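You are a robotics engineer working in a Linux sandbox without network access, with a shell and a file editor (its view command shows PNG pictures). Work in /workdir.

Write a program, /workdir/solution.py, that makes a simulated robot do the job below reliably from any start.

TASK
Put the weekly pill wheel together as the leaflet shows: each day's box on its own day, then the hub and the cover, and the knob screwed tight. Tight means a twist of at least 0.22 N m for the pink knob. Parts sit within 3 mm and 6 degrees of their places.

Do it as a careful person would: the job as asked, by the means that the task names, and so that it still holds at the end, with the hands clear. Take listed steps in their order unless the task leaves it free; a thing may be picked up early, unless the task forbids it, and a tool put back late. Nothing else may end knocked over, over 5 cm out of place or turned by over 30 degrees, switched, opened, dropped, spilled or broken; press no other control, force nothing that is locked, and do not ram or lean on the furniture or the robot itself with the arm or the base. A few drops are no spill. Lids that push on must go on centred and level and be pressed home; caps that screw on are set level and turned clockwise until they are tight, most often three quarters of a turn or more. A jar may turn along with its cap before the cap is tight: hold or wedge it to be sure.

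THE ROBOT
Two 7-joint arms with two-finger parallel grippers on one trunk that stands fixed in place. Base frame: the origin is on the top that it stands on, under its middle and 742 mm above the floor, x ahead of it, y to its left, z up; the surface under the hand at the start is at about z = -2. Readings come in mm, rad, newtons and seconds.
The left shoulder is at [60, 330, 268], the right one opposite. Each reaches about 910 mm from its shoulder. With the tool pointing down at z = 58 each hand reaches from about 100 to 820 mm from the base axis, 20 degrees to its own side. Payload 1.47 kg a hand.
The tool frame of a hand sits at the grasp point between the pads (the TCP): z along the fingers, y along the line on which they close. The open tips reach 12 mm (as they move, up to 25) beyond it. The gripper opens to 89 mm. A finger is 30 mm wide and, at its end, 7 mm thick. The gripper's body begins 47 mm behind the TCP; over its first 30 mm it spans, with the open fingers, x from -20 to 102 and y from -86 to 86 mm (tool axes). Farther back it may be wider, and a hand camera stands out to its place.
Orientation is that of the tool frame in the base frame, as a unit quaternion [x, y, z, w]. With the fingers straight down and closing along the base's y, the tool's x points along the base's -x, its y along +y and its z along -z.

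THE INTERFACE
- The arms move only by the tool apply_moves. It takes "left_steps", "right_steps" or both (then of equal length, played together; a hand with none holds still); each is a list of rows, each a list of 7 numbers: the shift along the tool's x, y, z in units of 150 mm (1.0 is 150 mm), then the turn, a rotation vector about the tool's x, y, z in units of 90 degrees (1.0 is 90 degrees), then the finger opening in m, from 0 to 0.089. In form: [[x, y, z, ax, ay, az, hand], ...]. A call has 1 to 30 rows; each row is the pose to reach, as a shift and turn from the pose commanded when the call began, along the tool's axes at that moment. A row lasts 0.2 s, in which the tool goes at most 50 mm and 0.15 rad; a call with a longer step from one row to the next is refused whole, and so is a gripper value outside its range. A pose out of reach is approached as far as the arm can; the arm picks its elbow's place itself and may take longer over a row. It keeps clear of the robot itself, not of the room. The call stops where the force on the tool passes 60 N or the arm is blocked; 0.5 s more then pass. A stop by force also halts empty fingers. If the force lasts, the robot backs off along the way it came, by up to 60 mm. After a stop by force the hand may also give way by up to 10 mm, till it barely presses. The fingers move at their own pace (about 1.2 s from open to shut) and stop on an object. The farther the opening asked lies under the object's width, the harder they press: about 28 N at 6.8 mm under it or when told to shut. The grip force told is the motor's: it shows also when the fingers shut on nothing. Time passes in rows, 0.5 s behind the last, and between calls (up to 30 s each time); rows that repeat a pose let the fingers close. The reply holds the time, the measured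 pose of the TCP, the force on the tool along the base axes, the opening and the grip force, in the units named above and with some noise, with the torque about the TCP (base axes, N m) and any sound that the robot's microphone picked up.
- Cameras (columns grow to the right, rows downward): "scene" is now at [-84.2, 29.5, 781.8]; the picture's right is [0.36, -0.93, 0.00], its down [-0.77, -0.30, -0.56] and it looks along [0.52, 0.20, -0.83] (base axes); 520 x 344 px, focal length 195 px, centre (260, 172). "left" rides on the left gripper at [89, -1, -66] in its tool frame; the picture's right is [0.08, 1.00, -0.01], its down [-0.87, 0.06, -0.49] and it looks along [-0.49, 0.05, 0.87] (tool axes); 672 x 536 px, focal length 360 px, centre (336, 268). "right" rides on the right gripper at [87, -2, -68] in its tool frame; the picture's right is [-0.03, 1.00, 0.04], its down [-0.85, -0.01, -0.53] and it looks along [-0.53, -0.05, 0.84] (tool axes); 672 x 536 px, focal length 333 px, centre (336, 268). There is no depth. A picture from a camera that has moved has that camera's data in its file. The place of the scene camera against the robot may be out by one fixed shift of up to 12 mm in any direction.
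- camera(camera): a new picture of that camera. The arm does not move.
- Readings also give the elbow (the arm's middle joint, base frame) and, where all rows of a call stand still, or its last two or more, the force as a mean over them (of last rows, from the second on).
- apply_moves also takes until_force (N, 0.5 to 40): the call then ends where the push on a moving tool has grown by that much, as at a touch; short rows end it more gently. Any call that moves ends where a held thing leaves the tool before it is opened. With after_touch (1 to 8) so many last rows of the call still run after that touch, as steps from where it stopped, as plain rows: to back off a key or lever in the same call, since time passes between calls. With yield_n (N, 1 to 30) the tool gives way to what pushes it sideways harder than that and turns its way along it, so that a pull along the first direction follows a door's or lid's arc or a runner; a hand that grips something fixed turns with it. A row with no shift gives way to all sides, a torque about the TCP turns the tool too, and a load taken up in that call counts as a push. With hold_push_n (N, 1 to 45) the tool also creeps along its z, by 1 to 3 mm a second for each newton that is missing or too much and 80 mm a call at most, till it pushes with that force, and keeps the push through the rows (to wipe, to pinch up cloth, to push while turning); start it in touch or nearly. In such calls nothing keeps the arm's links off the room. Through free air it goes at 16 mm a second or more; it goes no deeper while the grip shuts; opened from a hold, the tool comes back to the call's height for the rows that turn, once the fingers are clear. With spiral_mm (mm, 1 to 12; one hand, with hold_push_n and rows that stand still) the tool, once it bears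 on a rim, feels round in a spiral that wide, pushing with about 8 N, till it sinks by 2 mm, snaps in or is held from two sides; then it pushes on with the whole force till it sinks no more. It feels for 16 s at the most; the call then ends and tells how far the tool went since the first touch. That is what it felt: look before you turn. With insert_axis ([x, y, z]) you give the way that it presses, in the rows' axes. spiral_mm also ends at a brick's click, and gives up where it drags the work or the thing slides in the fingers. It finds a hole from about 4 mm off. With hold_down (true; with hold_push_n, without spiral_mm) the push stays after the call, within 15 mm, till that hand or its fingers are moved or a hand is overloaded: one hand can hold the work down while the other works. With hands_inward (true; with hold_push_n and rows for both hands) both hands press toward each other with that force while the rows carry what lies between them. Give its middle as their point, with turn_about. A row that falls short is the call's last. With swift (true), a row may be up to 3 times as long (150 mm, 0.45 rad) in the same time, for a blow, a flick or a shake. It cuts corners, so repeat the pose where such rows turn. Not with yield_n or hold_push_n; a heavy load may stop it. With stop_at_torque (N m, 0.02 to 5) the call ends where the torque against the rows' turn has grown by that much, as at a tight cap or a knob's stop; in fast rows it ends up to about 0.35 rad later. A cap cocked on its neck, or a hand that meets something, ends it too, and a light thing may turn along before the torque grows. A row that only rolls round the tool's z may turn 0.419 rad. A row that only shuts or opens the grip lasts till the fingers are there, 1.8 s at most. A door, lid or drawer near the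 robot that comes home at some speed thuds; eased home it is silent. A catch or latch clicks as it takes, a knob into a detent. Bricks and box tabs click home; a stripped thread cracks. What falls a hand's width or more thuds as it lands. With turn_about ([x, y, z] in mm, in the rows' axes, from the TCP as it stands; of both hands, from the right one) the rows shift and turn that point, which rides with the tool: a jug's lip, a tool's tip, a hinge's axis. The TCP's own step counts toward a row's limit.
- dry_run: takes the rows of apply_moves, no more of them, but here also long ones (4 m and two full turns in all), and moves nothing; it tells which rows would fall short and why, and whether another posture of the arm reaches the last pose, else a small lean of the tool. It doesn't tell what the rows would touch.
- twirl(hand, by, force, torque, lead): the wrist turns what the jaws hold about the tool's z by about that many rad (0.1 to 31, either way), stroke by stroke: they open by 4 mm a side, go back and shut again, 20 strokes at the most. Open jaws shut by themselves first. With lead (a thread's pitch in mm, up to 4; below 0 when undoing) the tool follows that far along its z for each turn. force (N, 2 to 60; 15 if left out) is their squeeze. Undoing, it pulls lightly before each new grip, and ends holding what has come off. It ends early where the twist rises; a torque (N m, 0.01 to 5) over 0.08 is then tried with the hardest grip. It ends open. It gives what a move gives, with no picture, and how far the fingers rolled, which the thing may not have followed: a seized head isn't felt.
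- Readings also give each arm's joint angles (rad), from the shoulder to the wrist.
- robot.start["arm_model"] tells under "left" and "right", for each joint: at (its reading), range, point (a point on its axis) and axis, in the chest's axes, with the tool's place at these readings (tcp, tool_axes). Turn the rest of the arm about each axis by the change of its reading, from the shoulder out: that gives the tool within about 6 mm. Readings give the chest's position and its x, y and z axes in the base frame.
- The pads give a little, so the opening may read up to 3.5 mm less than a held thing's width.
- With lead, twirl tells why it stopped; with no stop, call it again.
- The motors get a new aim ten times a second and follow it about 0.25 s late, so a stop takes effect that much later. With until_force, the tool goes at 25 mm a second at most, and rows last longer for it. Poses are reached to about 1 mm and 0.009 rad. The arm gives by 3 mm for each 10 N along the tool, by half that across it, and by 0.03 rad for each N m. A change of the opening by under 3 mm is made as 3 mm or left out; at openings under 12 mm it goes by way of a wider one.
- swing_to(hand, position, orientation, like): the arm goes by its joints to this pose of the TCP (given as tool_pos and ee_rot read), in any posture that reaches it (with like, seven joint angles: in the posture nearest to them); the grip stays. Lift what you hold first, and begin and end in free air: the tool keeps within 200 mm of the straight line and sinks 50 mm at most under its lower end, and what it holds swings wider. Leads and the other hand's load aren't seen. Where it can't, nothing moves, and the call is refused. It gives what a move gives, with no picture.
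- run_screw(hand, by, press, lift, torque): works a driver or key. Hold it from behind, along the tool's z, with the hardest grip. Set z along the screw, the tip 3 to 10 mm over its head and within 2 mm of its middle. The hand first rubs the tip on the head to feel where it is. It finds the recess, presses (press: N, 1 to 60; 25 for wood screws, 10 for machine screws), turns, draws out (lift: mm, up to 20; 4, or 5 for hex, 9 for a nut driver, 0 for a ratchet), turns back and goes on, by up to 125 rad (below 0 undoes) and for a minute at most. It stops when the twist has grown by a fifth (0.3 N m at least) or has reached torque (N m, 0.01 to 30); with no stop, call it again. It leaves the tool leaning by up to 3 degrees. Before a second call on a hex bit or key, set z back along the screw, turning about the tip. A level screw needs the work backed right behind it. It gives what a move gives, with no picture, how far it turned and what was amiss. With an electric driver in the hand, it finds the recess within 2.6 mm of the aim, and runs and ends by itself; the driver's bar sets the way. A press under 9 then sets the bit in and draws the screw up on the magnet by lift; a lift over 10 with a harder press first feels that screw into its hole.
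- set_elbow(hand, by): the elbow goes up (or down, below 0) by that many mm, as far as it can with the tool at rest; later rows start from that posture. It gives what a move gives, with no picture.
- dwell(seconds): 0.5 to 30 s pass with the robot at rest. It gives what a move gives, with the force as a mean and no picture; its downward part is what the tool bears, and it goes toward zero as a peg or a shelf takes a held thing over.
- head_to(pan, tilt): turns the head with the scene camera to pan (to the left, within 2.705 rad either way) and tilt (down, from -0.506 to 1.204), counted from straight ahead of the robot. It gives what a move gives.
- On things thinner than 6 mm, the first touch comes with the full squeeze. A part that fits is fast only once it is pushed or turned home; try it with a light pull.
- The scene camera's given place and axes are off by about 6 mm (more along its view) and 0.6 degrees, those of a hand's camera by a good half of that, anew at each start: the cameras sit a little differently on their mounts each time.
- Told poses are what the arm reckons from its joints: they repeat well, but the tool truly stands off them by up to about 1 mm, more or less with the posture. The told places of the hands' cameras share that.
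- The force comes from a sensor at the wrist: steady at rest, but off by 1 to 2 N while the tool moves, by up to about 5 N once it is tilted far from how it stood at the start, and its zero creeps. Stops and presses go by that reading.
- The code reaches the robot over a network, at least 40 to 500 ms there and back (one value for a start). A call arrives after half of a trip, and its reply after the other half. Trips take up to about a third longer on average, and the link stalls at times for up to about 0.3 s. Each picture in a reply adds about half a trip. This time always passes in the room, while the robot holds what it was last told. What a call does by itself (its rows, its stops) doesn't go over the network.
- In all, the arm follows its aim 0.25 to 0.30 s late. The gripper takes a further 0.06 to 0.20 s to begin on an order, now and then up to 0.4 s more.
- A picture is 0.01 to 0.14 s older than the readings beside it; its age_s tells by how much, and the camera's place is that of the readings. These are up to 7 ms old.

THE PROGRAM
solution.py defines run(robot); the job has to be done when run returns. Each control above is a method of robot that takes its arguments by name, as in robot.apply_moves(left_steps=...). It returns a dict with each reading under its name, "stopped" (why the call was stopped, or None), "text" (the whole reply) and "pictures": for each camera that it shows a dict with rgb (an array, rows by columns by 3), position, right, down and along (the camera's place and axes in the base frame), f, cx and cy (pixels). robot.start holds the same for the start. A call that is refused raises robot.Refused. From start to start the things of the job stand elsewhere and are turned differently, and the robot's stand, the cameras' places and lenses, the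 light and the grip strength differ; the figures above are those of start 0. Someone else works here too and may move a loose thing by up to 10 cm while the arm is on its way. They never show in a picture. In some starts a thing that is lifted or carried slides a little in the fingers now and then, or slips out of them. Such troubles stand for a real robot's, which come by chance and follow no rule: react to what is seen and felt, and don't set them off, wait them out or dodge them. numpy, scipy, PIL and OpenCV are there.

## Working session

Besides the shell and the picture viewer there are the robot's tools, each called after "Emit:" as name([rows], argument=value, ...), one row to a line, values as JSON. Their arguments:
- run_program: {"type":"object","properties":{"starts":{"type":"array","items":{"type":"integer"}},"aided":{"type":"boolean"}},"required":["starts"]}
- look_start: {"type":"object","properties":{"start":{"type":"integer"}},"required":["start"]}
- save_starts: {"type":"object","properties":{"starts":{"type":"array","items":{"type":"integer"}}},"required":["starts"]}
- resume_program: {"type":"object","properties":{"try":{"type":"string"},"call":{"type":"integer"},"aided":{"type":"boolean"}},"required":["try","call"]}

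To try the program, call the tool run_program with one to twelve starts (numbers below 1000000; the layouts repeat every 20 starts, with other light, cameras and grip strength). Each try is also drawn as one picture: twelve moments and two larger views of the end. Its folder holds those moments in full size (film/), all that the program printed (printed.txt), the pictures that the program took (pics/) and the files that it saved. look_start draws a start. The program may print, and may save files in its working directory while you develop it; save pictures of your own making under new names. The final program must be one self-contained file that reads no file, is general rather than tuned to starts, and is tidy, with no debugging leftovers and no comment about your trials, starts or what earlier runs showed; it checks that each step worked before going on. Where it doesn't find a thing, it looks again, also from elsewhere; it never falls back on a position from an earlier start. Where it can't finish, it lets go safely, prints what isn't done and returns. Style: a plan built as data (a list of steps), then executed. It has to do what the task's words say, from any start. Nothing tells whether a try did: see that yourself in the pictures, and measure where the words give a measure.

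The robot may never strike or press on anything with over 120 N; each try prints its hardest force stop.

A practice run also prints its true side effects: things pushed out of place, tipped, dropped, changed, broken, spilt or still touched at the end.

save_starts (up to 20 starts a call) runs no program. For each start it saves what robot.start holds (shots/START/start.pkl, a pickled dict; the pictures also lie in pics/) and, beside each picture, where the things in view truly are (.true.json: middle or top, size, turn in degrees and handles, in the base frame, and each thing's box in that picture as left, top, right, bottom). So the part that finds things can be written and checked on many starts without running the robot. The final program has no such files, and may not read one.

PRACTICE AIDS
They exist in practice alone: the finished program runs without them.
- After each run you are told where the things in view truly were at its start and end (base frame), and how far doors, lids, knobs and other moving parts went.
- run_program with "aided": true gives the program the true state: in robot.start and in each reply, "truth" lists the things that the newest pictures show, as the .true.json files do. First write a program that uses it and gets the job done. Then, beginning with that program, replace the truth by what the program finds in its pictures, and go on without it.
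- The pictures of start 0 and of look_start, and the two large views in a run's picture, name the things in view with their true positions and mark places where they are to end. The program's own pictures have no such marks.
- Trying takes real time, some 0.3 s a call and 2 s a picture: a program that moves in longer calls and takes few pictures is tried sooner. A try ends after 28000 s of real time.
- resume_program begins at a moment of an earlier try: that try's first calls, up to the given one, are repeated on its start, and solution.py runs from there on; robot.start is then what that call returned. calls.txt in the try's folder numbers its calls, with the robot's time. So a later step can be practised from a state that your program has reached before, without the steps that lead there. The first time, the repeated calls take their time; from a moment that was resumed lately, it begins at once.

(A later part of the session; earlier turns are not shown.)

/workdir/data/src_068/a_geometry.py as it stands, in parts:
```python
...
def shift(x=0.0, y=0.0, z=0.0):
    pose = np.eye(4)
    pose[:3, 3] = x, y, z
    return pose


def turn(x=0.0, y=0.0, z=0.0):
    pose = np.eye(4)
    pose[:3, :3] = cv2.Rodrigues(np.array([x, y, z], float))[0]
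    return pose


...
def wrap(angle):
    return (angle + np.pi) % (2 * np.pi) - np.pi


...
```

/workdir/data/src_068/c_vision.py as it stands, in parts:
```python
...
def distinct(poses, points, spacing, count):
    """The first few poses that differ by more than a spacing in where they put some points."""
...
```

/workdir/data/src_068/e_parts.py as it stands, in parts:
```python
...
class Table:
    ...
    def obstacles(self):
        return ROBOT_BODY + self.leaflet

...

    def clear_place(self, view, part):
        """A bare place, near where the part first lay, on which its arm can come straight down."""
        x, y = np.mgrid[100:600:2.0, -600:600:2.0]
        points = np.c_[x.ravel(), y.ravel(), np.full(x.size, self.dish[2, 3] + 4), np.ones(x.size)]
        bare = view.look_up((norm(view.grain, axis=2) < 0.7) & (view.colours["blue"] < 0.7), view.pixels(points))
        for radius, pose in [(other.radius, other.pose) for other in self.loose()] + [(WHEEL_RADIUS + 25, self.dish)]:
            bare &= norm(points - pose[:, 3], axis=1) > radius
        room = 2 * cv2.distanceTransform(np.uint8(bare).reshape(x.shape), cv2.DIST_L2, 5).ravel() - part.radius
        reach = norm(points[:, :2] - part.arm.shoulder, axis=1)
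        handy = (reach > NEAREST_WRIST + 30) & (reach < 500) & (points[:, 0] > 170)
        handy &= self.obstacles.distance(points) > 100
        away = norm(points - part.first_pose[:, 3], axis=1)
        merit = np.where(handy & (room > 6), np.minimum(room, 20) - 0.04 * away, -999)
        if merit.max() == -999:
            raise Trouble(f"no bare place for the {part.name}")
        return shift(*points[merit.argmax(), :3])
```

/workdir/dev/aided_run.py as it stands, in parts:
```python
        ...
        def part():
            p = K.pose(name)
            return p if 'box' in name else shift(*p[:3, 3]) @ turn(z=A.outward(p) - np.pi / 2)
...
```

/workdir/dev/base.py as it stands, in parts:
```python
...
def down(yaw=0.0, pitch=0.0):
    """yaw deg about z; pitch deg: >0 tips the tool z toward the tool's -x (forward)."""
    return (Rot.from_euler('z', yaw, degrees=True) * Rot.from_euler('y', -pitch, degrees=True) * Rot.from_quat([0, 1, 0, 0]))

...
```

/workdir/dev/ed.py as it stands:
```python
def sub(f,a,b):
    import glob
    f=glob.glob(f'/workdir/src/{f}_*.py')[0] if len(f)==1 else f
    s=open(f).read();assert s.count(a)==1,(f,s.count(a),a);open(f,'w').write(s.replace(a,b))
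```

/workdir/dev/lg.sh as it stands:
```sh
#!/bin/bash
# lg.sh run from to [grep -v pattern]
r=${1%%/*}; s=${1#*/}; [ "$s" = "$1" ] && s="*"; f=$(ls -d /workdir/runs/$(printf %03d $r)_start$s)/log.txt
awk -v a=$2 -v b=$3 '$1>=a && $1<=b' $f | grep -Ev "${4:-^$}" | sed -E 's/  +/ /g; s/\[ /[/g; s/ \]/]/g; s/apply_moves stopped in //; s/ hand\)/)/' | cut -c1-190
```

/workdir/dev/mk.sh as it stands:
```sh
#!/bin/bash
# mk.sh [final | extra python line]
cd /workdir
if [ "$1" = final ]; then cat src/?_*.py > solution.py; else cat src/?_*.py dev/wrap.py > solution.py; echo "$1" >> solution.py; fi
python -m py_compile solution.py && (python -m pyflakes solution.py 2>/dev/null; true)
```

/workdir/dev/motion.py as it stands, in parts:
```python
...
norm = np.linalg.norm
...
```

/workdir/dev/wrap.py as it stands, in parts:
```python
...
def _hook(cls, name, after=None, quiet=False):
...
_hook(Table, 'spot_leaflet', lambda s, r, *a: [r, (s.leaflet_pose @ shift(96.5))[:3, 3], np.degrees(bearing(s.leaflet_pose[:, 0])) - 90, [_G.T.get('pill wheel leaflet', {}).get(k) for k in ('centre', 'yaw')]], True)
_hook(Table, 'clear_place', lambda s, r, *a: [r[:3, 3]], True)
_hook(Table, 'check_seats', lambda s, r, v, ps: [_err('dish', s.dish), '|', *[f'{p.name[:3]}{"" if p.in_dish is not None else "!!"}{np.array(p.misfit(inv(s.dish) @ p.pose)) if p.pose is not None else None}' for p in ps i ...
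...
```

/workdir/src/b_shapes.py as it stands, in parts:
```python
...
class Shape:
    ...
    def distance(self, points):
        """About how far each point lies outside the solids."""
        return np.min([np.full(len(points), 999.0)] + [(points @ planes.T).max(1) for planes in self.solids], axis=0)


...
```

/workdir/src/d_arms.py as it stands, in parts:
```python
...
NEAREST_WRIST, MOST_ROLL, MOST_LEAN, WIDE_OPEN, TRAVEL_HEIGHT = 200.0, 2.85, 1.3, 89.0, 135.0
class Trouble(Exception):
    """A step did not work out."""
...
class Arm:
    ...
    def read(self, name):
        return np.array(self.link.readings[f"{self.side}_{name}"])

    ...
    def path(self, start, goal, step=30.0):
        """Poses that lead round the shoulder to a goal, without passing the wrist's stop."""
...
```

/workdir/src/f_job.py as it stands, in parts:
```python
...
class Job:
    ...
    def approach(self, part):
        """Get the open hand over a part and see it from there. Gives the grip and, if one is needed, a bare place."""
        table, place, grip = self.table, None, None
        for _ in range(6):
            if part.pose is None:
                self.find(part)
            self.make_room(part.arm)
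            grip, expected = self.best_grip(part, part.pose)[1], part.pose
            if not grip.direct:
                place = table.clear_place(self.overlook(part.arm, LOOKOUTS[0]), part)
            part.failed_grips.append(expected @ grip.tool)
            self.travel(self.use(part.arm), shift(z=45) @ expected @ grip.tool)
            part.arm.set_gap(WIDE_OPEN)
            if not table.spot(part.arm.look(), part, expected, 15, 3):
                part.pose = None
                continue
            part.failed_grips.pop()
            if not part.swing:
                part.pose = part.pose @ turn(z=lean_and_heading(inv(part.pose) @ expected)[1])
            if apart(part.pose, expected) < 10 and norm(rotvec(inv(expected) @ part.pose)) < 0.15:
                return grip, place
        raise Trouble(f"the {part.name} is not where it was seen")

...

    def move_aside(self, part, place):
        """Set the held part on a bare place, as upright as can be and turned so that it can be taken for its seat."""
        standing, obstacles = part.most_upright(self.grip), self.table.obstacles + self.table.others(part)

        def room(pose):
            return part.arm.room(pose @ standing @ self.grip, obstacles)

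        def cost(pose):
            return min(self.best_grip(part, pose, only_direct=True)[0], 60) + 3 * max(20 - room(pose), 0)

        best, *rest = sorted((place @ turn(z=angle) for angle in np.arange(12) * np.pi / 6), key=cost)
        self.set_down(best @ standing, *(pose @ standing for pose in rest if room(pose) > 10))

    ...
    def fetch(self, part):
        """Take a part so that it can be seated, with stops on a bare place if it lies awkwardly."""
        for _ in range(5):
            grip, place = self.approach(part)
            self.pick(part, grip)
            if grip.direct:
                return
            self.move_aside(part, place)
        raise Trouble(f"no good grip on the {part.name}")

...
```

```bash
cd /workdir && cat > /tmp/e.py <<'E'
exec(open('dev/ed.py').read())
sub('e','''    def clear_place(self, view, part):
        """A bare place, near where the part first lay, on which its arm can come straight down."""''','''    def bare_places(self, view, part):
        """Bare places near where the part first lay, on which its arm can come straight down; the best first."""''')
sub('e','''        handy = (reach > NEAREST_WRIST + 30) & (reach < 500) & (points[:, 0] > 170)
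        handy &= self.obstacles.distance(points) > 100
        away = norm(points - part.first_pose[:, 3], axis=1)
        merit = np.where(handy & (room > 6), np.minimum(room, 20) - 0.04 * away, -999)
        if merit.max() == -999:
            raise Trouble(f"no bare place for the {part.name}")
        return shift(*points[merit.argmax(), :3])
''','''        away = norm(points - part.first_pose[:, 3], axis=1)
        handy = (room > 6) & (away < 280) & (reach > NEAREST_WRIST + 30) & (reach < 500) & (points[:, 0] > 170)
        handy &= self.obstacles.distance(points) > 100
        if not handy.any():
            raise Trouble(f"no bare place for the {part.name}")
        order = np.argsort((0.04 * away - np.minimum(room, 20))[handy])
        return distinct(np.array([shift(*point[:3]) for point in points[handy][order]]), np.eye(4)[3:], 60, 8)
''')
sub('f','''        """Get the open hand over a part and see it from there. Gives the grip and, if one is needed, a bare place."""
        table, place, grip = self.table, None, None''','''        """Get the open hand over a part and see it from there. Gives the grip and, if it needs one, bare places."""
        table, places = self.table, []''')
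sub('f','''                place = table.clear_place(self''','''                places = table.bare_places(self''')
sub('f','''                return grip, place
''','''                return grip, places
''')
sub('f','''            grip, place = self.approach(part)''','''            grip, places = self.approach(part)''')
sub('f','''            self.move_aside(part, place)''','''            self.move_aside(part, places)''')
sub('f','''    def move_aside(self, part, place):''','''    def move_aside(self, part, places):''')
sub('f','''        best, *rest = sorted((place @ turn(z=angle) for angle in np.arange(12) * np.pi / 6), key=cost)
''','''        turns = [turn(z=angle) for angle in np.arange(12) * np.pi / 6]
        place = max(places, key=lambda place: min(sum(room(pose) > 10 for pose in place @ turns), 3))
        best, *rest = sorted(place @ turns, key=cost)
''')
sub('dev/wrap.py',"_hook(Table, 'clear_place', lambda s, r, *a: [r[:3, 3]], True)","_hook(Table, 'bare_places', lambda s, r, *a: [x[:2, 3] for x in r], True)")
E
python /tmp/e.py; python dev/unused.py; dev/mk.sh "$(cat /tmp/st.py)"
```

```text
unused def run
long lines [] 1450
```

Emit:
resume_program(try="068_start2052", call=115, aided=true)

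```text
start 2052: the program ran to its end; ended at 377 s after 71 calls; force stops 0; side effects: none; picture: runs/071_start2052/film.png
truly, at the start (base frame, mm): pill wheel dish middle [410.0, 34.0, 27.0], turned -10.0 degrees; red day box middle [377.0, 291.0, 15.0], turned -119.0 degrees; orange day box middle [441.0, 295.0, 15.0], turned -164.0 degrees; yellow day box middle [299.0, 238.0, 15.0], turned 53.0 degrees; green day box middle [316.0, 319.0, 15.0], turned -7.0 degrees; teal day box middle [431.0, 374.0, 15.0], turned -87.0 degrees; blue day box middle [374.0, 210.0, 15.0], turned -35.0 degrees; purple day box middle [453.0, 220.0, 15.0], turned 121.0 degrees; gray hub middle [296.0, -305.0, 16.0], turned 43.0 degrees; clear cover middle [349.0, -205.0, 13.0], turned 98.0 degrees; pink knob middle [360.0, -310.0, 13.0], turned 107.0 degrees; day box tray middle [390.0, 303.0, 4.0], turned -103.0 degrees; pill wheel leaflet middle [607.0, -26.0, 131.0], turned -92.0 degrees; cover tray middle [338.0, -240.0, 4.0], turned -96.0 degrees
truly, at the end (base frame, mm): pill wheel dish middle [411.0, 34.0, 27.0], turned -9.0 degrees; red day box middle [404.0, -13.0, 16.0], turned -9.0 degrees; orange day box middle [369.0, 10.0, 16.0], turned -61.0 degrees; yellow day box middle [366.0, 52.0, 16.0], turned -112.0 degrees; green day box middle [397.0, 81.0, 16.0], turned -163.0 degrees; teal day box middle [431.0, 374.0, 15.0], turned -87.0 degrees; blue day box middle [374.0, 210.0, 15.0], turned -35.0 degrees; purple day box middle [453.0, 220.0, 15.0], turned 121.0 degrees; gray hub middle [296.0, -305.0, 16.0], turned 43.0 degrees; clear cover middle [349.0, -205.0, 13.0], turned 98.0 degrees; pink knob middle [360.0, -310.0, 13.0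], turned 107.0 degrees; pill wheel leaflet middle [607.0, -26.0, 131.0], turned -92.0 degrees; day box tray middle [390.0, 303.0, 4.0], turned -103.0 degrees; cover tray middle [338.0, -240.0, 4.0], turned -96.0 degrees
the pill wheel is put together
```

```bash
cd /workdir && dev/lg.sh 71 0 200 'track_dish|> find|> recover|> install|> set_down|TROUBLE (set|move)' | head -40; cp -r src data/src_071; dev/mk.sh final; wc -l solution.py; tail -22 solution.py; grep -n "open(\|truth\|_log\|pickle" solution.py
```

```text
 8 spot_any_way_up red box True at [401.7 273.8 25.1] tilt 90.9/90 err [0.2 0.5 25.1] -102.7 scores 69/99 65/99
 10 bare_places [340. 322.] [346. 382.] [284. 128.] [224. 142.] [244. 472.] [242. 84.] [316. 266.] [172. 112.]
 13 spot red box False none (true ([394.0, 310.0, 25.0], 90)) scores 10/14
 22 spot_any_way_up red box True at [390.4 323.7 25.1] tilt 91.2/90 err [0.1 1.1 25.1] -107.6 scores 81/100 66/100 69/95
 24 bare_places [346. 386.] [282. 128.] [318. 272.] [222. 142.] [242. 472.] [240. 84.] [172. 108.] [518. 474.]
 27 spot red box True at [394. 324.4 28.5] tilt 90.1/90 err [3.4 1.8 28.5] -92.8 scores 79/100 78/100
 31 pick red box lean 0.03 w 26 to 0.77 False roll 0.32 gap -0.12 room 76.30
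 31 > move_aside red box t=291.8
 35 # row 8 (left): touch 
 47 spot_any_way_up red box True at [516. 472.1 -3.2] tilt 0.7/0 err [-0. 1. -1.2] 0.5 scores 73/100 74/94
 50 spot red box True at [515.5 470.2 -2.9] tilt 0.0/0 err [-0.5 -0.8 -0.9] -0.0 scores 85/99 37/100
 54 pick red box lean 0.01 w 45 to 0.00 True roll 1.22 gap -0.10 room 77.57
 58 see_held at [403.7 -14.3 63.9] tilt 0.1/1 err [-0.3 -0.3 -1.1] -0.5 in tool [-5.2 0.2 41.6] misfit [1.32 60.68 0.] sc 0.82 scores 88/100 82/100
 61 see_held at [401.7 -13.3 16.5] tilt 0.1/1 err [-0.3 -0.3 -0.5] -0.5 in tool [-5.2 0.2 41.6] misfit [1.12 13.27 0.] sc 0.79 scores 88/99 79/100
 65 see_held at [402.9 -13.2 3.6] tilt 0.3/1 err [-1. 0.8 -0.4] -0.5 in tool [-5.3 -0.1 41.3] misfit [0.78 0.06 0.01] sc 0.79 scores 88/99 79/100
 71 check_seats at [411. 34.6 -1.8] tilt 0.0/0 err [-0. 0.6 0.2] -0.1 yaw -9.0 | red[0.53 -0.06 0.01] at [403.3 -13.1 2.9] tilt 0.0/0 err [-0.7 -0.1 -0.1] -0.5 scores 91/100 89/100
 71 cpu 63.50
1449 solution.py

PLAN = [(Job.survey,), (Job.calibrate, "right"), (Job.calibrate, "left"),
        *[(Job.install, f"{colour} box") for colour in BOX_ORDER],
        (Job.install, "hub"), (Job.install, "cover"), (Job.screw_on,), (Job.tighten,), (Job.inspect,)]
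TRIES = 6


def run(robot):
    job = Job(robot)
    titles = [" ".join([action.__name__, *arguments]) for action, *arguments in PLAN]
    for index, (action, *arguments) in enumerate(PLAN):
        for _ in range(TRIES):
            try:
                action(job, *arguments)
                break
            except (Trouble, ValueError) as trouble:
                print(f"{titles[index]}: {trouble}")
                job.recover()
        else:
            print("not done:", ", ".join(titles[index:]))
            return
    print("the pill wheel is put together")
```

Emit:
run_program(starts=[5000,5001,5002,5003,5004,5005,5006,5007,5008,5009])

```text
start 5000: the program ran to its end; ended at 937 s after 446 calls; force stops 0; side effects: none; picture: runs/072_start5000/film.png
truly, at the start (base frame, mm): pill wheel dish middle [255.0, 46.0, 30.0], turned -91.0 degrees; red day box middle [330.0, 207.0, 17.0], turned 87.0 degrees; orange day box middle [310.0, 299.0, 17.0], turned -120.0 degrees; yellow day box middle [328.0, 398.0, 17.0], turned -176.0 degrees; green day box middle [400.0, 290.0, 17.0], turned 131.0 degrees; teal day box middle [402.0, 229.0, 17.0], turned 16.0 degrees; blue day box middle [249.0, 185.0, 17.0], turned -122.0 degrees; purple day box middle [248.0, 347.0, 17.0], turned -94.0 degrees; gray hub middle [264.0, -285.0, 17.0], turned 76.0 degrees; clear cover middle [356.0, -175.0, 14.0], turned 21.0 degrees; pink knob middle [352.0, -304.0, 13.0], turned 150.0 degrees; pill wheel leaflet middle [571.0, 64.0, 131.0], turned -87.0 degrees; day box tray middle [320.0, 297.0, 4.0], turned -89.0 degrees; cover tray middle [344.0, -201.0, 3.0], turned -103.0 degrees
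truly, at the end (base frame, mm): pill wheel dish middle [264.0, 55.0, 30.0], turned 147.0 degrees; red day box middle [294.0, 102.0, 18.0], turned 148.0 degrees; orange day box middle [319.0, 61.0, 18.0], turned 96.0 degrees; yellow day box middle [303.0, 17.0, 18.0], turned 45.0 degrees; green day box middle [258.0, 0.0, 18.0], turned -6.0 degrees; teal day box middle [218.0, 25.0, 18.0], turned -58.0 degrees; blue day box middle [212.0, 73.0, 18.0], turned -109.0 degrees; purple day box middle [246.0, 107.0, 18.0], turned -161.0 degrees; gray hub middle [265.0, 55.0, 18.0], turned 15.0 degrees; clear cover middle [265.0, 55.0, 39.0], turned -70.0 degrees; pink knob middle [264.0, 55.0, 62.0], turned -8.0 degrees; day box tray middle [320.0, 297.0, 4.0], turned -89.0 degrees; cover tray middle [344.0, -198.0, 4.0], turned -103.0 degrees; blue pajama top middle [287.0, 577.0, 28.0], its own corners (two of the hem, then the upper outer ends) [[311.0, 588.0, 10.0], [288.0, 596.0, -1.0], [223.0, 662.0, -1.0], [318.0, 479.0, 14.0]], the middle of its top edge [237.0, 557.0, 0.0], 22% lying open; pill wheel leaflet middle [571.0, 64.0, 131.0], turned -87.0 degrees
calibrate right: the views of the dish do not agree
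knob tightened with 0.42 N m
the pill wheel is put together

start 5001: the program ran to its end; ended at 915 s after 439 calls; force stops 0; side effects: none; picture: runs/072_start5001/film.png
truly, at the start (base frame, mm): pill wheel dish middle [348.0, 60.0, 24.0], turned -76.0 degrees; red day box middle [303.0, 244.0, 11.0], turned -158.0 degrees; orange day box middle [311.0, 317.0, 11.0], turned -141.0 degrees; yellow day box middle [239.0, 323.0, 11.0], turned 78.0 degrees; green day box middle [295.0, 408.0, 11.0], turned 176.0 degrees; teal day box middle [368.0, 345.0, 11.0], turned -63.0 degrees; blue day box middle [369.0, 223.0, 11.0], turned -172.0 degrees; purple day box middle [238.0, 231.0, 11.0], turned -113.0 degrees; gray hub middle [262.0, -314.0, 12.0], turned 157.0 degrees; clear cover middle [297.0, -165.0, 8.0], turned 154.0 degrees; pink knob middle [338.0, -306.0, 8.0], turned 102.0 degrees; pill wheel leaflet middle [585.0, -8.0, 126.0], turned -84.0 degrees; cover tray middle [302.0, -196.0, -1.0], turned -83.0 degrees; day box tray middle [300.0, 317.0, -1.0], turned -91.0 degrees
truly, at the end (base frame, mm): pill wheel dish middle [344.0, 61.0, 24.0], turned -79.0 degrees; red day box middle [292.0, 50.0, 12.0], turned -78.0 degrees; orange day box middle [303.0, 96.0, 12.0], turned -130.0 degrees; yellow day box middle [345.0, 114.0, 12.0], turned 178.0 degrees; green day box middle [385.0, 93.0, 12.0], turned 128.0 degrees; teal day box middle [394.0, 48.0, 12.0], turned 75.0 degrees; blue day box middle [364.0, 14.0, 12.0], turned 25.0 degrees; purple day box middle [320.0, 15.0, 12.0], turned -27.0 degrees; gray hub middle [343.0, 62.0, 12.0], turned -151.0 degrees; clear cover middle [344.0, 61.0, 32.0], turned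 175.0 degrees; pink knob middle [344.0, 61.0, 54.0], turned 29.0 degrees; day box tray middle [300.0, 317.0, -1.0], turned -91.0 degrees; cover tray middle [302.0, -196.0, -1.0], turned -83.0 degrees; blue pajama top middle [255.0, 591.0, 23.0], its own corners (two of the hem, then the upper outer ends) [[279.0, 603.0, 5.0], [256.0, 610.0, -6.0], [186.0, 672.0, -6.0], [293.0, 495.0, 9.0]], the middle of its top edge [206.0, 567.0, -5.0], 22% lying open
screw_on: the fingers missed the knob
knob tightened with 0.47 N m
the pill wheel is put together

start 5002: the program ran to its end; ended at 749 s after 370 calls; force stops 0; side effects: none; picture: runs/072_start5002/film.png
truly, at the start (base frame, mm): pill wheel dish middle [384.0, 11.0, 26.0], turned -85.0 degrees; red day box middle [259.0, 174.0, 12.0], turned 139.0 degrees; orange day box middle [322.0, 362.0, 12.0], turned -56.0 degrees; yellow day box middle [412.0, 213.0, 12.0], turned 153.0 degrees; green day box middle [340.0, 283.0, 12.0], turned 167.0 degrees; teal day box middle [255.0, 270.0, 12.0], turned 112.0 degrees; blue day box middle [401.0, 334.0, 12.0], turned -24.0 degrees; purple day box middle [341.0, 200.0, 12.0], turned -88.0 degrees; gray hub middle [258.0, -317.0, 13.0], turned -44.0 degrees; clear cover middle [360.0, -199.0, 10.0], turned 40.0 degrees; pink knob middle [386.0, -317.0, 10.0], turned -57.0 degrees; day box tray middle [337.0, 277.0, 0.0], turned -86.0 degrees; pill wheel leaflet middle [599.0, 53.0, 127.0], turned -91.0 degrees; cover tray middle [343.0, -240.0, 0.0], turned -98.0 degrees; blue pajama top middle [326.0, 550.0, 24.0], its own corners (two of the hem, then the upper outer ends) [[350.0, 560.0, 6.0], [327.0, 568.0, -4.0], [262.0, 634.0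, -5.0], [358.0, 451.0, 10.0]], the middle of its top edge [276.0, 529.0, -4.0], 22% lying open
truly, at the end (base frame, mm): pill wheel dish middle [383.0, 16.0, 26.0], turned -86.0 degrees; red day box middle [330.0, 13.0, 14.0], turned -86.0 degrees; orange day box middle [347.0, 56.0, 14.0], turned -138.0 degrees; yellow day box middle [392.0, 69.0, 14.0], turned 170.0 degrees; green day box middle [429.0, 42.0, 14.0], turned 119.0 degrees; teal day box middle [433.0, -4.0, 14.0], turned 68.0 degrees; blue day box middle [397.0, -35.0, 14.0], turned 16.0 degrees; purple day box middle [353.0, -27.0, 14.0], turned -36.0 degrees; gray hub middle [382.0, 16.0, 14.0], turned 0.0 degrees; clear cover middle [383.0, 16.0, 34.0], turned 54.0 degrees; pink knob middle [383.0, 16.0, 56.0], turned -4.0 degrees; day box tray middle [337.0, 277.0, 0.0], turned -86.0 degrees; cover tray middle [343.0, -240.0, 0.0], turned -98.0 degrees; blue pajama top middle [326.0, 550.0, 24.0], its own corners (two of the hem, then the upper outer ends) [[350.0, 560.0, 6.0], [327.0, 568.0, -4.0], [262.0, 634.0, -5.0], [358.0, 451.0, 10.0]], the middle of its top edge [276.0, 529.0, -4.0], 22% lying open; pill wheel leaflet middle [599.0, 53.0, 127.0], turned -91.0 degrees
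knob tightened with 0.55 N m
the pill wheel is put together

start 5003: the program ran to its end; ended at 831 s after 418 calls; force stops 0; side effects: none; picture: runs/072_start5003/film.png
truly, at the start (base frame, mm): pill wheel dish middle [266.0, 89.0, 19.0], turned -103.0 degrees; red day box middle [324.0, 251.0, 7.0], turned 94.0 degrees; orange day box middle [420.0, 356.0, 7.0], turned 101.0 degrees; yellow day box middle [346.0, 439.0, 7.0], turned 81.0 degrees; green day box middle [258.0, 277.0, 7.0], turned -30.0 degrees; teal day box middle [423.0, 271.0, 7.0], turned 88.0 degrees; blue day box middle [344.0, 353.0, 7.0], turned -85.0 degrees; purple day box middle [254.0, 362.0, 7.0], turned -41.0 degrees; gray hub middle [246.0, -317.0, 8.0], turned 62.0 degrees; clear cover middle [274.0, -174.0, 5.0], turned -31.0 degrees; pink knob middle [314.0, -300.0, 5.0], turned -167.0 degrees; pill wheel leaflet middle [570.0, 79.0, 124.0], turned -95.0 degrees; day box tray middle [342.0, 341.0, -4.0], turned -94.0 degrees; cover tray middle [282.0, -209.0, -3.0], turned -85.0 degrees
truly, at the end (base frame, mm): pill wheel dish middle [267.0, 90.0, 19.0], turned -111.0 degrees; red day box middle [224.0, 107.0, 8.0], turned -111.0 degrees; orange day box middle [254.0, 134.0, 8.0], turned -162.0 degrees; yellow day box middle [294.0, 129.0, 8.0], turned 146.0 degrees; green day box middle [314.0, 93.0, 8.0], turned 94.0 degrees; teal day box middle [299.0, 56.0, 8.0], turned 43.0 degrees; blue day box middle [261.0, 45.0, 8.0], turned -9.0 degrees; purple day box middle [227.0, 67.0, 8.0], turned -60.0 degrees; gray hub middle [267.0, 90.0, 8.0], turned 131.0 degrees; clear cover middle [268.0, 90.0, 26.0], turned -3.0 degrees; pink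 knob middle [267.0, 90.0, 46.0], turned 8.0 degrees; day box tray middle [341.0, 341.0, -4.0], turned -94.0 degrees; cover tray middle [282.0, -209.0, -3.0], turned -85.0 degrees; blue pajama top middle [332.0, 632.0, 21.0], its own corners (two of the hem, then the upper outer ends) [[357.0, 640.0, 3.0], [335.0, 650.0, -8.0], [276.0, 723.0, -8.0], [354.0, 531.0, 7.0]], the middle of its top edge [280.0, 616.0, -8.0], 22% lying open; pill wheel leaflet middle [570.0, 79.0, 124.0], turned -95.0 degrees
knob tightened with 0.36 N m
the pill wheel is put together

start 5004: the program ran to its end; ended at 847 s after 452 calls; force stops 0; side effects: none; picture: runs/072_start5004/film.png
truly, at the start (base frame, mm): pill wheel dish middle [265.0, 75.0, 28.0], turned -122.0 degrees; red day box middle [301.0, 415.0, 14.0], turned 101.0 degrees; orange day box middle [305.0, 349.0, 14.0], turned -10.0 degrees; yellow day box middle [296.0, 252.0, 14.0], turned -112.0 degrees; green day box middle [235.0, 356.0, 14.0], turned 173.0 degrees; teal day box middle [218.0, 277.0, 14.0], turned 173.0 degrees; blue day box middle [361.0, 263.0, 14.0], turned 45.0 degrees; purple day box middle [393.0, 331.0, 14.0], turned -173.0 degrees; gray hub middle [192.0, -358.0, 15.0], turned 177.0 degrees; clear cover middle [253.0, -219.0, 12.0], turned -34.0 degrees; pink knob middle [306.0, -352.0, 11.0], turned 74.0 degrees; pill wheel leaflet middle [547.0, 18.0, 128.0], turned -96.0 degrees; day box tray middle [297.0, 342.0, 1.0], turned -100.0 degrees; cover tray middle [251.0, -261.0, 1.0], turned -93.0 degrees; blue pajama top middle [320.0, 586.0, 25.0], its own corners (two of the hem, then the upper outer ends) [[345.0, 593.0, 7.0], [323.0, 604.0, -3.0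], [266.0, 677.0, -4.0], [340.0, 484.0, 11.0]], the middle of its top edge [267.0, 571.0, -3.0], 22% lying open
truly, at the end (base frame, mm): pill wheel dish middle [261.0, 80.0, 28.0], turned 103.0 degrees; red day box middle [315.0, 94.0, 15.0], turned 104.0 degrees; orange day box middle [304.0, 47.0, 15.0], turned 52.0 degrees; yellow day box middle [262.0, 26.0, 15.0], turned 1.0 degrees; green day box middle [218.0, 44.0, 15.0], turned -50.0 degrees; teal day box middle [207.0, 92.0, 15.0], turned -102.0 degrees; blue day box middle [236.0, 128.0, 15.0], turned -153.0 degrees; purple day box middle [284.0, 129.0, 15.0], turned 156.0 degrees; gray hub middle [261.0, 80.0, 16.0], turned 104.0 degrees; clear cover middle [260.0, 80.0, 36.0], turned -140.0 degrees; pink knob middle [261.0, 80.0, 59.0], turned 55.0 degrees; day box tray middle [297.0, 342.0, 1.0], turned -100.0 degrees; cover tray middle [251.0, -261.0, 1.0], turned -93.0 degrees; blue pajama top middle [320.0, 586.0, 26.0], its own corners (two of the hem, then the upper outer ends) [[345.0, 593.0, 8.0], [323.0, 604.0, -3.0], [266.0, 677.0, -4.0], [340.0, 484.0, 12.0]], the middle of its top edge [267.0, 571.0, -3.0], 22% lying open; pill wheel leaflet middle [547.0, 18.0, 128.0], turned -96.0 degrees
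install red box: the fingers met something on the way to the red box
knob tightened with 0.34 N m
the pill wheel is put together

start 5005: the program ran to its end; ended at 860 s after 426 calls; force stops 0; side effects: none; picture: runs/072_start5005/film.png
truly, at the start (base frame, mm): pill wheel dish middle [312.0, 27.0, 27.0], turned -111.0 degrees; red day box middle [341.0, 293.0, 15.0], turned 171.0 degrees; orange day box middle [247.0, 309.0, 15.0], turned -88.0 degrees; yellow day box middle [343.0, 203.0, 15.0], turned 174.0 degrees; green day box middle [268.0, 212.0, 15.0], turned 116.0 degrees; teal day box middle [403.0, 188.0, 15.0], turned 120.0 degrees; blue day box middle [429.0, 287.0, 15.0], turned -15.0 degrees; purple day box middle [330.0, 395.0, 15.0], turned 180.0 degrees; gray hub middle [339.0, -352.0, 15.0], turned 117.0 degrees; clear cover middle [384.0, -259.0, 12.0], turned 89.0 degrees; pink knob middle [452.0, -356.0, 11.0], turned 179.0 degrees; cover tray middle [388.0, -275.0, 2.0], turned -88.0 degrees; day box tray middle [339.0, 295.0, 3.0], turned -89.0 degrees; pill wheel leaflet middle [612.0, 110.0, 130.0], turned -81.0 degrees
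truly, at the end (base frame, mm): pill wheel dish middle [313.0, 28.0, 27.0], turned -111.0 degrees; red day box middle [266.0, 45.0, 16.0], turned -111.0 degrees; orange day box middle [298.0, 75.0, 16.0], turned -162.0 degrees; yellow day box middle [341.0, 69.0, 16.0], turned 146.0 degrees; green day box middle [364.0, 32.0, 16.0], turned 95.0 degrees; teal day box middle [349.0, -9.0, 16.0], turned 44.0 degrees; blue day box middle [306.0, -22.0, 16.0], turned -9.0 degrees; purple day box middle [270.0, 2.0, 16.0], turned -59.0 degrees; gray hub middle [314.0, 27.0, 16.0], turned 169.0 degrees; clear cover middle [314.0, 28.0, 35.0], turned 143.0 degrees; pink knob middle [313.0, 28.0, 56.0], turned -152.0 degrees; day box tray middle [339.0, 295.0, 3.0], turned -89.0 degrees; cover tray middle [388.0, -275.0, 2.0], turned -88.0 degrees; blue pajama top middle [274.0, 567.0, 27.0], its own corners (two of the hem, then the upper outer ends) [[298.0, 579.0, 9.0], [274.0, 585.0, -2.0], [202.0, 645.0, -2.0], [315.0, 472.0, 13.0]], the middle of its top edge [226.0, 541.0, -1.0], 22% lying open; pill wheel leaflet middle [612.0, 110.0, 130.0], turned -81.0 degrees
knob tightened with 0.33 N m
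the pill wheel is put together

start 5006: the program ran to its end; ended at 843 s after 411 calls; force stops 0; side effects: none; picture: runs/072_start5006/film.png
truly, at the start (base frame, mm): pill wheel dish middle [261.0, -19.0, 25.0], turned -16.0 degrees; red day box middle [308.0, 155.0, 12.0], turned 74.0 degrees; orange day box middle [379.0, 226.0, 12.0], turned 35.0 degrees; yellow day box middle [232.0, 246.0, 12.0], turned 68.0 degrees; green day box middle [397.0, 127.0, 12.0], turned -119.0 degrees; teal day box middle [235.0, 131.0, 12.0], turned 160.0 degrees; blue day box middle [305.0, 219.0, 12.0], turned 23.0 degrees; purple day box middle [325.0, 318.0, 12.0], turned -135.0 degrees; gray hub middle [204.0, -383.0, 13.0], turned 30.0 degrees; clear cover middle [288.0, -254.0, 10.0], turned 41.0 degrees; pink knob middle [305.0, -368.0, 10.0], turned -62.0 degrees; pill wheel leaflet middle [541.0, -19.0, 127.0], turned -95.0 degrees; day box tray middle [311.0, 230.0, 0.0], turned -92.0 degrees; cover tray middle [281.0, -292.0, 0.0], turned -90.0 degrees
truly, at the end (base frame, mm): pill wheel dish middle [260.0, -15.0, 25.0], turned -35.0 degrees; red day box middle [231.0, -57.0, 13.0], turned -35.0 degrees; orange day box middle [208.0, -19.0, 13.0], turned -86.0 degrees; yellow day box middle [225.0, 24.0, 13.0], turned -138.0 degrees; green day box middle [268.0, 37.0, 13.0], turned 170.0 degrees; teal day box middle [305.0, 11.0, 13.0], turned 119.0 degrees; blue day box middle [309.0, -34.0, 13.0], turned 68.0 degrees; purple day box middle [274.0, -65.0, 13.0], turned 16.0 degrees; gray hub middle [260.0, -15.0, 14.0], turned 97.0 degrees; clear cover middle [260.0, -15.0, 33.0], turned 48.0 degrees; pink knob middle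 [260.0, -15.0, 55.0], turned 132.0 degrees; blue pajama top middle [311.0, 532.0, 24.0], its own corners (two of the hem, then the upper outer ends) [[337.0, 540.0, 7.0], [315.0, 551.0, -4.0], [256.0, 624.0, -4.0], [332.0, 431.0, 10.0]], the middle of its top edge [259.0, 517.0, -4.0], 22% lying open; cover tray middle [281.0, -292.0, 0.0], turned -90.0 degrees; day box tray middle [311.0, 230.0, 0.0], turned -92.0 degrees; pill wheel leaflet middle [541.0, -19.0, 127.0], turned -95.0 degrees
knob tightened with 0.34 N m
the pill wheel is put together

start 5007: the program ran to its end; ended at 879 s after 479 calls; force stops 0; side effects: none; picture: runs/072_start5007/film.png
truly, at the start (base frame, mm): pill wheel dish middle [399.0, 81.0, 21.0], turned 106.0 degrees; red day box middle [261.0, 394.0, 8.0], turned -166.0 degrees; orange day box middle [373.0, 315.0, 8.0], turned -88.0 degrees; yellow day box middle [199.0, 317.0, 8.0], turned -103.0 degrees; green day box middle [291.0, 312.0, 8.0], turned 169.0 degrees; teal day box middle [219.0, 245.0, 8.0], turned 27.0 degrees; blue day box middle [300.0, 230.0, 8.0], turned 96.0 degrees; purple day box middle [359.0, 244.0, 8.0], turned -64.0 degrees; gray hub middle [311.0, -342.0, 9.0], turned 117.0 degrees; clear cover middle [341.0, -200.0, 6.0], turned -43.0 degrees; pink knob middle [423.0, -292.0, 5.0], turned -143.0 degrees; pill wheel leaflet middle [602.0, 89.0, 123.0], turned -82.0 degrees; day box tray middle [287.0, 321.0, -4.0], turned -80.0 degrees; cover tray middle [350.0, -228.0, -4.0], turned -81.0 degrees
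truly, at the end (base frame, mm): pill wheel dish middle [394.0, 86.0, 21.0], turned 79.0 degrees; red day box middle [445.0, 76.0, 9.0], turned 79.0 degrees; orange day box middle [418.0, 39.0, 9.0], turned 27.0 degrees; yellow day box middle [372.0, 38.0, 9.0], turned -24.0 degrees; green day box middle [343.0, 73.0, 9.0], turned -74.0 degrees; teal day box middle [352.0, 117.0, 9.0], turned -127.0 degrees; blue day box middle [392.0, 138.0, 9.0], turned -178.0 degrees; purple day box middle [433.0, 119.0, 9.0], turned 131.0 degrees; gray hub middle [395.0, 86.0, 10.0], turned 140.0 degrees; clear cover middle [395.0, 86.0, 29.0], turned -50.0 degrees; pink knob middle [394.0, 86.0, 51.0], turned -36.0 degrees; day box tray middle [287.0, 321.0, -4.0], turned -80.0 degrees; cover tray middle [350.0, -228.0, -4.0], turned -81.0 degrees; blue pajama top middle [259.0, 600.0, 20.0], its own corners (two of the hem, then the upper outer ends) [[282.0, 612.0, 2.0], [259.0, 618.0, -8.0], [187.0, 678.0, -9.0], [300.0, 505.0, 6.0]], the middle of its top edge [211.0, 574.0, -8.0], 22% lying open; pill wheel leaflet middle [602.0, 89.0, 123.0], turned -82.0 degrees
knob tightened with 0.33 N m
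the pill wheel is put together

start 5008: the program ran to its end; ended at 826 s after 456 calls; force stops 0; side effects: none; picture: runs/072_start5008/film.png
truly, at the start (base frame, mm): pill wheel dish middle [307.0, 131.0, 19.0], turned 82.0 degrees; red day box middle [440.0, 313.0, 7.0], turned 101.0 degrees; orange day box middle [271.0, 385.0, 7.0], turned 79.0 degrees; yellow day box middle [349.0, 300.0, 7.0], turned 94.0 degrees; green day box middle [443.0, 387.0, 7.0], turned -104.0 degrees; teal day box middle [360.0, 448.0, 7.0], turned 121.0 degrees; blue day box middle [351.0, 391.0, 7.0], turned -40.0 degrees; purple day box middle [284.0, 270.0, 7.0], turned -105.0 degrees; gray hub middle [330.0, -240.0, 8.0], turned 69.0 degrees; clear cover middle [396.0, -97.0, 5.0], turned 89.0 degrees; pink knob middle [436.0, -246.0, 5.0], turned 143.0 degrees; pill wheel leaflet middle [616.0, 120.0, 123.0], turned -84.0 degrees; cover tray middle [384.0, -145.0, -4.0], turned -91.0 degrees; day box tray middle [352.0, 379.0, -4.0], turned -84.0 degrees; blue pajama top middle [291.0, 659.0, 20.0], its own corners (two of the hem, then the upper outer ends) [[315.0, 671.0, 2.0], [291.0, 678.0, -8.0], [222.0, 741.0, -9.0], [328.0, 563.0, 6.0]], the middle of its top edge [242.0, 636.0, -8.0], 22% lying open
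truly, at the end (base frame, mm): pill wheel dish middle [303.0, 135.0, 19.0], turned 77.0 degrees; red day box middle [350.0, 123.0, 8.0], turned 77.0 degrees; orange day box middle [324.0, 90.0, 8.0], turned 25.0 degrees; yellow day box middle [281.0, 91.0, 8.0], turned -26.0 degrees; green day box middle [255.0, 124.0, 8.0], turned -78.0 degrees; teal day box middle [265.0, 165.0, 8.0], turned -129.0 degrees; blue day box middle [303.0, 183.0, 8.0], turned 179.0 degrees; purple day box middle [341.0, 164.0, 8.0], turned 128.0 degrees; clear cover middle [303.0, 134.0, 27.0], turned 111.0 degrees; pink knob middle [303.0, 135.0, 48.0], turned -141.0 degrees; day box tray middle [352.0, 379.0, -4.0], turned -84.0 degrees; cover tray middle [384.0, -145.0, -4.0], turned -91.0 degrees; blue pajama top middle [291.0, 659.0, 20.0], its own corners (two of the hem, then the upper outer ends) [[315.0, 671.0, 2.0], [291.0, 678.0, -8.0], [222.0, 741.0, -9.0], [328.0, 563.0, 6.0]], the middle of its top edge [242.0, 636.0, -8.0], 22% lying open; pill wheel leaflet middle [616.0, 120.0, 123.0], turned -84.0 degrees
knob tightened with 0.34 N m
the pill wheel is put together

start 5009: the program ran to its end; ended at 812 s after 428 calls; force stops 0; side effects: none; picture: runs/072_start5009/film.png
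truly, at the start (base frame, mm): pill wheel dish middle [382.0, 19.0, 25.0], turned 95.0 degrees; red day box middle [331.0, 352.0, 13.0], turned 139.0 degrees; orange day box middle [397.0, 213.0, 13.0], turned 67.0 degrees; yellow day box middle [401.0, 276.0, 13.0], turned 117.0 degrees; green day box middle [337.0, 275.0, 13.0], turned -175.0 degrees; teal day box middle [259.0, 214.0, 13.0], turned -176.0 degrees; blue day box middle [239.0, 303.0, 13.0], turned -86.0 degrees; purple day box middle [331.0, 204.0, 13.0], turned -109.0 degrees; gray hub middle [367.0, -333.0, 13.0], turned 40.0 degrees; clear cover middle [385.0, -205.0, 10.0], turned -54.0 degrees; pink knob middle [432.0, -313.0, 10.0], turned -100.0 degrees; cover tray middle [386.0, -227.0, 1.0], turned -84.0 degrees; pill wheel leaflet middle [586.0, 139.0, 128.0], turned -88.0 degrees; day box tray middle [328.0, 291.0, 1.0], turned -88.0 degrees
truly, at the end (base frame, mm): pill wheel dish middle [376.0, 23.0, 25.0], turned -64.0 degrees; red day box middle [330.0, 0.0, 14.0], turned -63.0 degrees; orange day box middle [329.0, 45.0, 14.0], turned -115.0 degrees; yellow day box middle [364.0, 73.0, 14.0], turned -166.0 degrees; green day box middle [408.0, 63.0, 14.0], turned 142.0 degrees; teal day box middle [428.0, 24.0, 14.0], turned 90.0 degrees; blue day box middle [410.0, -17.0, 14.0], turned 39.0 degrees; purple day box middle [365.0, -27.0, 14.0], turned -12.0 degrees; gray hub middle [377.0, 23.0, 14.0], turned -71.0 degrees; clear cover middle [376.0, 23.0, 33.0], turned 165.0 degrees; pink knob middle [376.0, 23.0, 55.0], turned 59.0 degrees; day box tray middle [328.0, 291.0, 1.0], turned -88.0 degrees; cover tray middle [386.0, -227.0, 1.0], turned -84.0 degrees; blue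 pajama top middle [276.0, 570.0, 25.0], its own corners (two of the hem, then the upper outer ends) [[300.0, 581.0, 7.0], [277.0, 588.0, -4.0], [209.0, 652.0, -4.0], [312.0, 473.0, 11.0]], the middle of its top edge [227.0, 547.0, -4.0], 22% lying open; pill wheel leaflet middle [586.0, 139.0, 128.0], turned -88.0 degrees
knob tightened with 0.42 N m
the pill wheel is put together
```

```bash
cd /workdir && cmp solution.py runs/072_start5000/solution.py && echo same; ls runs/072_start5008 runs/072_start5008/film; ls runs/072_start5008/pics/*.png | xargs -n1 basename | tr '\n' ' '; echo; tail -n 3 runs/072_start500[0-9]/printed.txt | cut -c1-160 | head -50; head -3 runs/072_start5008/calls.txt
```

```text
same
runs/072_start5008:
calls.txt
film
film.png
pics
printed.txt
solution.py

runs/072_start5008/film:
00_0s.png
01_35s.png
02_60s.png
03_107s.png
04_152s.png
05_209s.png
06_264s.png
07_365s.png
08_503s.png
09_660s.png
10_732s.png
11_826s.png
000_left.png 000_right.png 000_scene.png 001_scene.png 010_right.png 013_right.png 017_right.png 026_left.png 031_left.png 037_left.png 046_left.png 050_left.png 060_left.png 063_left.png 068_left.png 076_left.png 081_left.png 090_left.png 093_left.png 098_left.png 106_left.png 110_left.png 118_left.png 122_left.png 127_left.png 134_left.png 139_left.png 148_left.png 151_left.png 156_left.png 163_left.png 168_left.png 176_left.png 179_left.png 183_left.png 191_left.png 195_left.png 203_left.png 206_left.png 211_left.png 218_left.png 222_left.png 230_left.png 233_left.png 237_left.png 244_left.png 249_right.png 253_right.png 260_right.png 265_right.png 272_right.png 276_right.png 284_right.png 288_right.png 296_right.png 300_right.png 309_right.png 312_right.png 321_right.png 332_right.png 343_right.png 353_right.png 364_right.png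 375_right.png 386_right.png 397_right.png 407_right.png 418_right.png 506_right.png 
==> runs/072_start5000/printed.txt <==
calibrate right: the views of the dish do not agree
knob tightened with 0.42 N m
the pill wheel is put together

==> runs/072_start5001/printed.txt <==
screw_on: the fingers missed the knob
knob tightened with 0.47 N m
the pill wheel is put together

==> runs/072_start5002/printed.txt <==
knob tightened with 0.55 N m
the pill wheel is put together

==> runs/072_start5003/printed.txt <==
knob tightened with 0.36 N m
the pill wheel is put together

==> runs/072_start5004/printed.txt <==
install red box: the fingers met something on the way to the red box
knob tightened with 0.34 N m
the pill wheel is put together

==> runs/072_start5005/printed.txt <==
knob tightened with 0.33 N m
the pill wheel is put together

==> runs/072_start5006/printed.txt <==
knob tightened with 0.34 N m
the pill wheel is put together

==> runs/072_start5007/printed.txt <==
knob tightened with 0.33 N m
the pill wheel is put together

==> runs/072_start5008/printed.txt <==
knob tightened with 0.34 N m
the pill wheel is put together

==> runs/072_start5009/printed.txt <==
knob tightened with 0.42 N m
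the pill wheel is put together
1 0.1 s camera
2 5.5 s apply_moves
3 7.4 s apply_moves
```

View /workdir/runs/072_start5008/film.png

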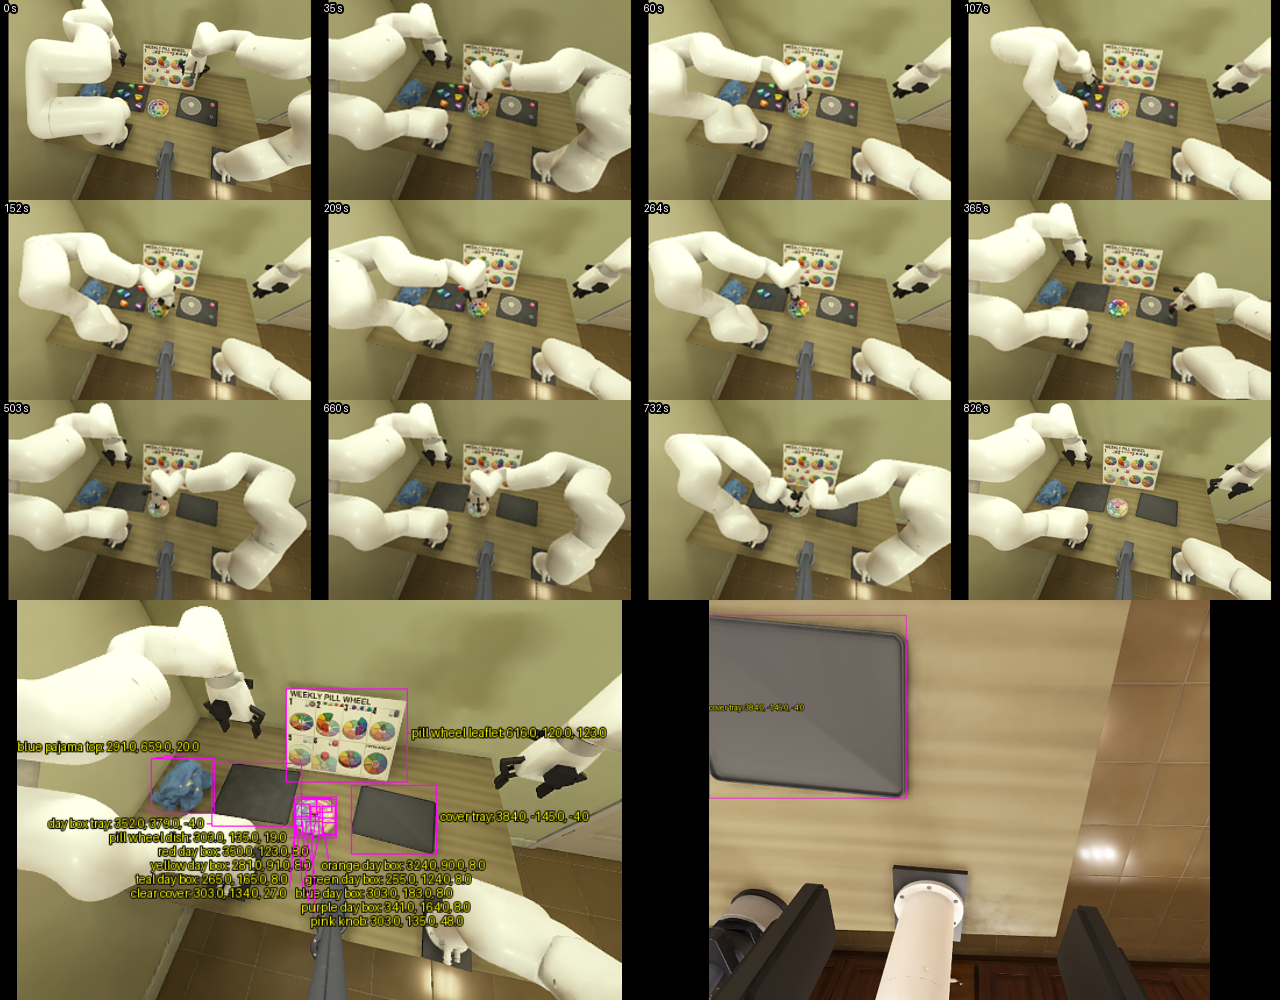

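```bash
cd /workdir && cat > /tmp/m.py <<'E'
import glob,cv2,json,numpy as np,os
ims=[]
def tile(f,label):
    im=cv2.imread(f)[60:460,136:536];im=cv2.resize(im,(330,330),interpolation=cv2.INTER_AREA);cv2.putText(im,label,(5,18),0,.6,(255,0,255),2);ims.append(im)
for s in range(5000,5010):
    f=sorted(glob.glob(f'runs/072_start{s}/pics/*.png'),key=lambda p:int(os.path.basename(p).split('_')[0]))[-1];tile(f,f'{s} end')
tile('runs/072_start5008/pics/272_right.png','5008 hub');tile('runs/072_start5008/pics/296_right.png','5008 cover')
cv2.imwrite('/tmp/a.png',np.vstack([np.hstack(ims[i:i+4]) for i in range(0,12,4)]))
E
python /tmp/m.py; for s in 5000 5001 5004; do echo $s; ls runs/072_start$s/pics/*.png | xargs -n1 basename | sed 's/.png//; s/_left/l/; s/_right/r/' | tr '\n' ' '; echo; done
```

```text
5000
000l 000r 000_scene 001_scene 009r 012r 016r 020r 023r 038r 041r 044r 048r 057l 060l 064l 073l 077l 085l 089l 093l 100l 103l 112l 115l 120l 126l 130l 137l 141l 145l 152l 155l 164l 168l 172l 178l 181l 184l 200l 209l 213l 217l 223l 226l 234l 237l 242l 248l 251l 259l 262l 265l 267l 272l 278l 282r 285r 293r 298r 305r 308r 315r 320r 326r 329r 338r 341r 349r 360r 371r 382r 392r 403r 414r 424r 435r 445r 450r 496r 
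5001
000l 000r 000_scene 001_scene 009r 012r 016r 026l 029l 033l 043l 047l 057l 061l 065l 073l 075l 079l 098l 107l 110l 115l 121l 125l 133l 137l 141l 148l 151l 159l 163l 167l 174l 177l 185l 188l 192l 199l 202l 211l 214l 218l 225l 228l 237l 240l 243l 250l 254r 257r 266r 271r 279r 283r 291r 295r 301r 304r 313r 316r 319r 321r 323r 325r 329r 336r 339r 348r 359r 370r 380r 391r 402r 413r 423r 428r 490r 
5004
000l 000r 000_scene 001_scene 009r 012r 016r 026l 029l 033l 042l 045l 048l 066l 076l 080l 084l 091l 095l 103l 106l 111l 118l 121l 130l 134l 138l 145l 148l 156l 159l 163l 165l 167l 169l 173l 182l 185l 189l 196l 198l 201l 219l 228l 231l 235l 241l 245l 252l 255l 260l 266l 268l 271l 287l 295l 298l 301l 307l 312r 314r 317r 319r 328r 333r 339r 342r 350r 354r 360r 363r 372r 376r 385r 396r 406r 417r 428r 438r 449r 453r 501r 
```

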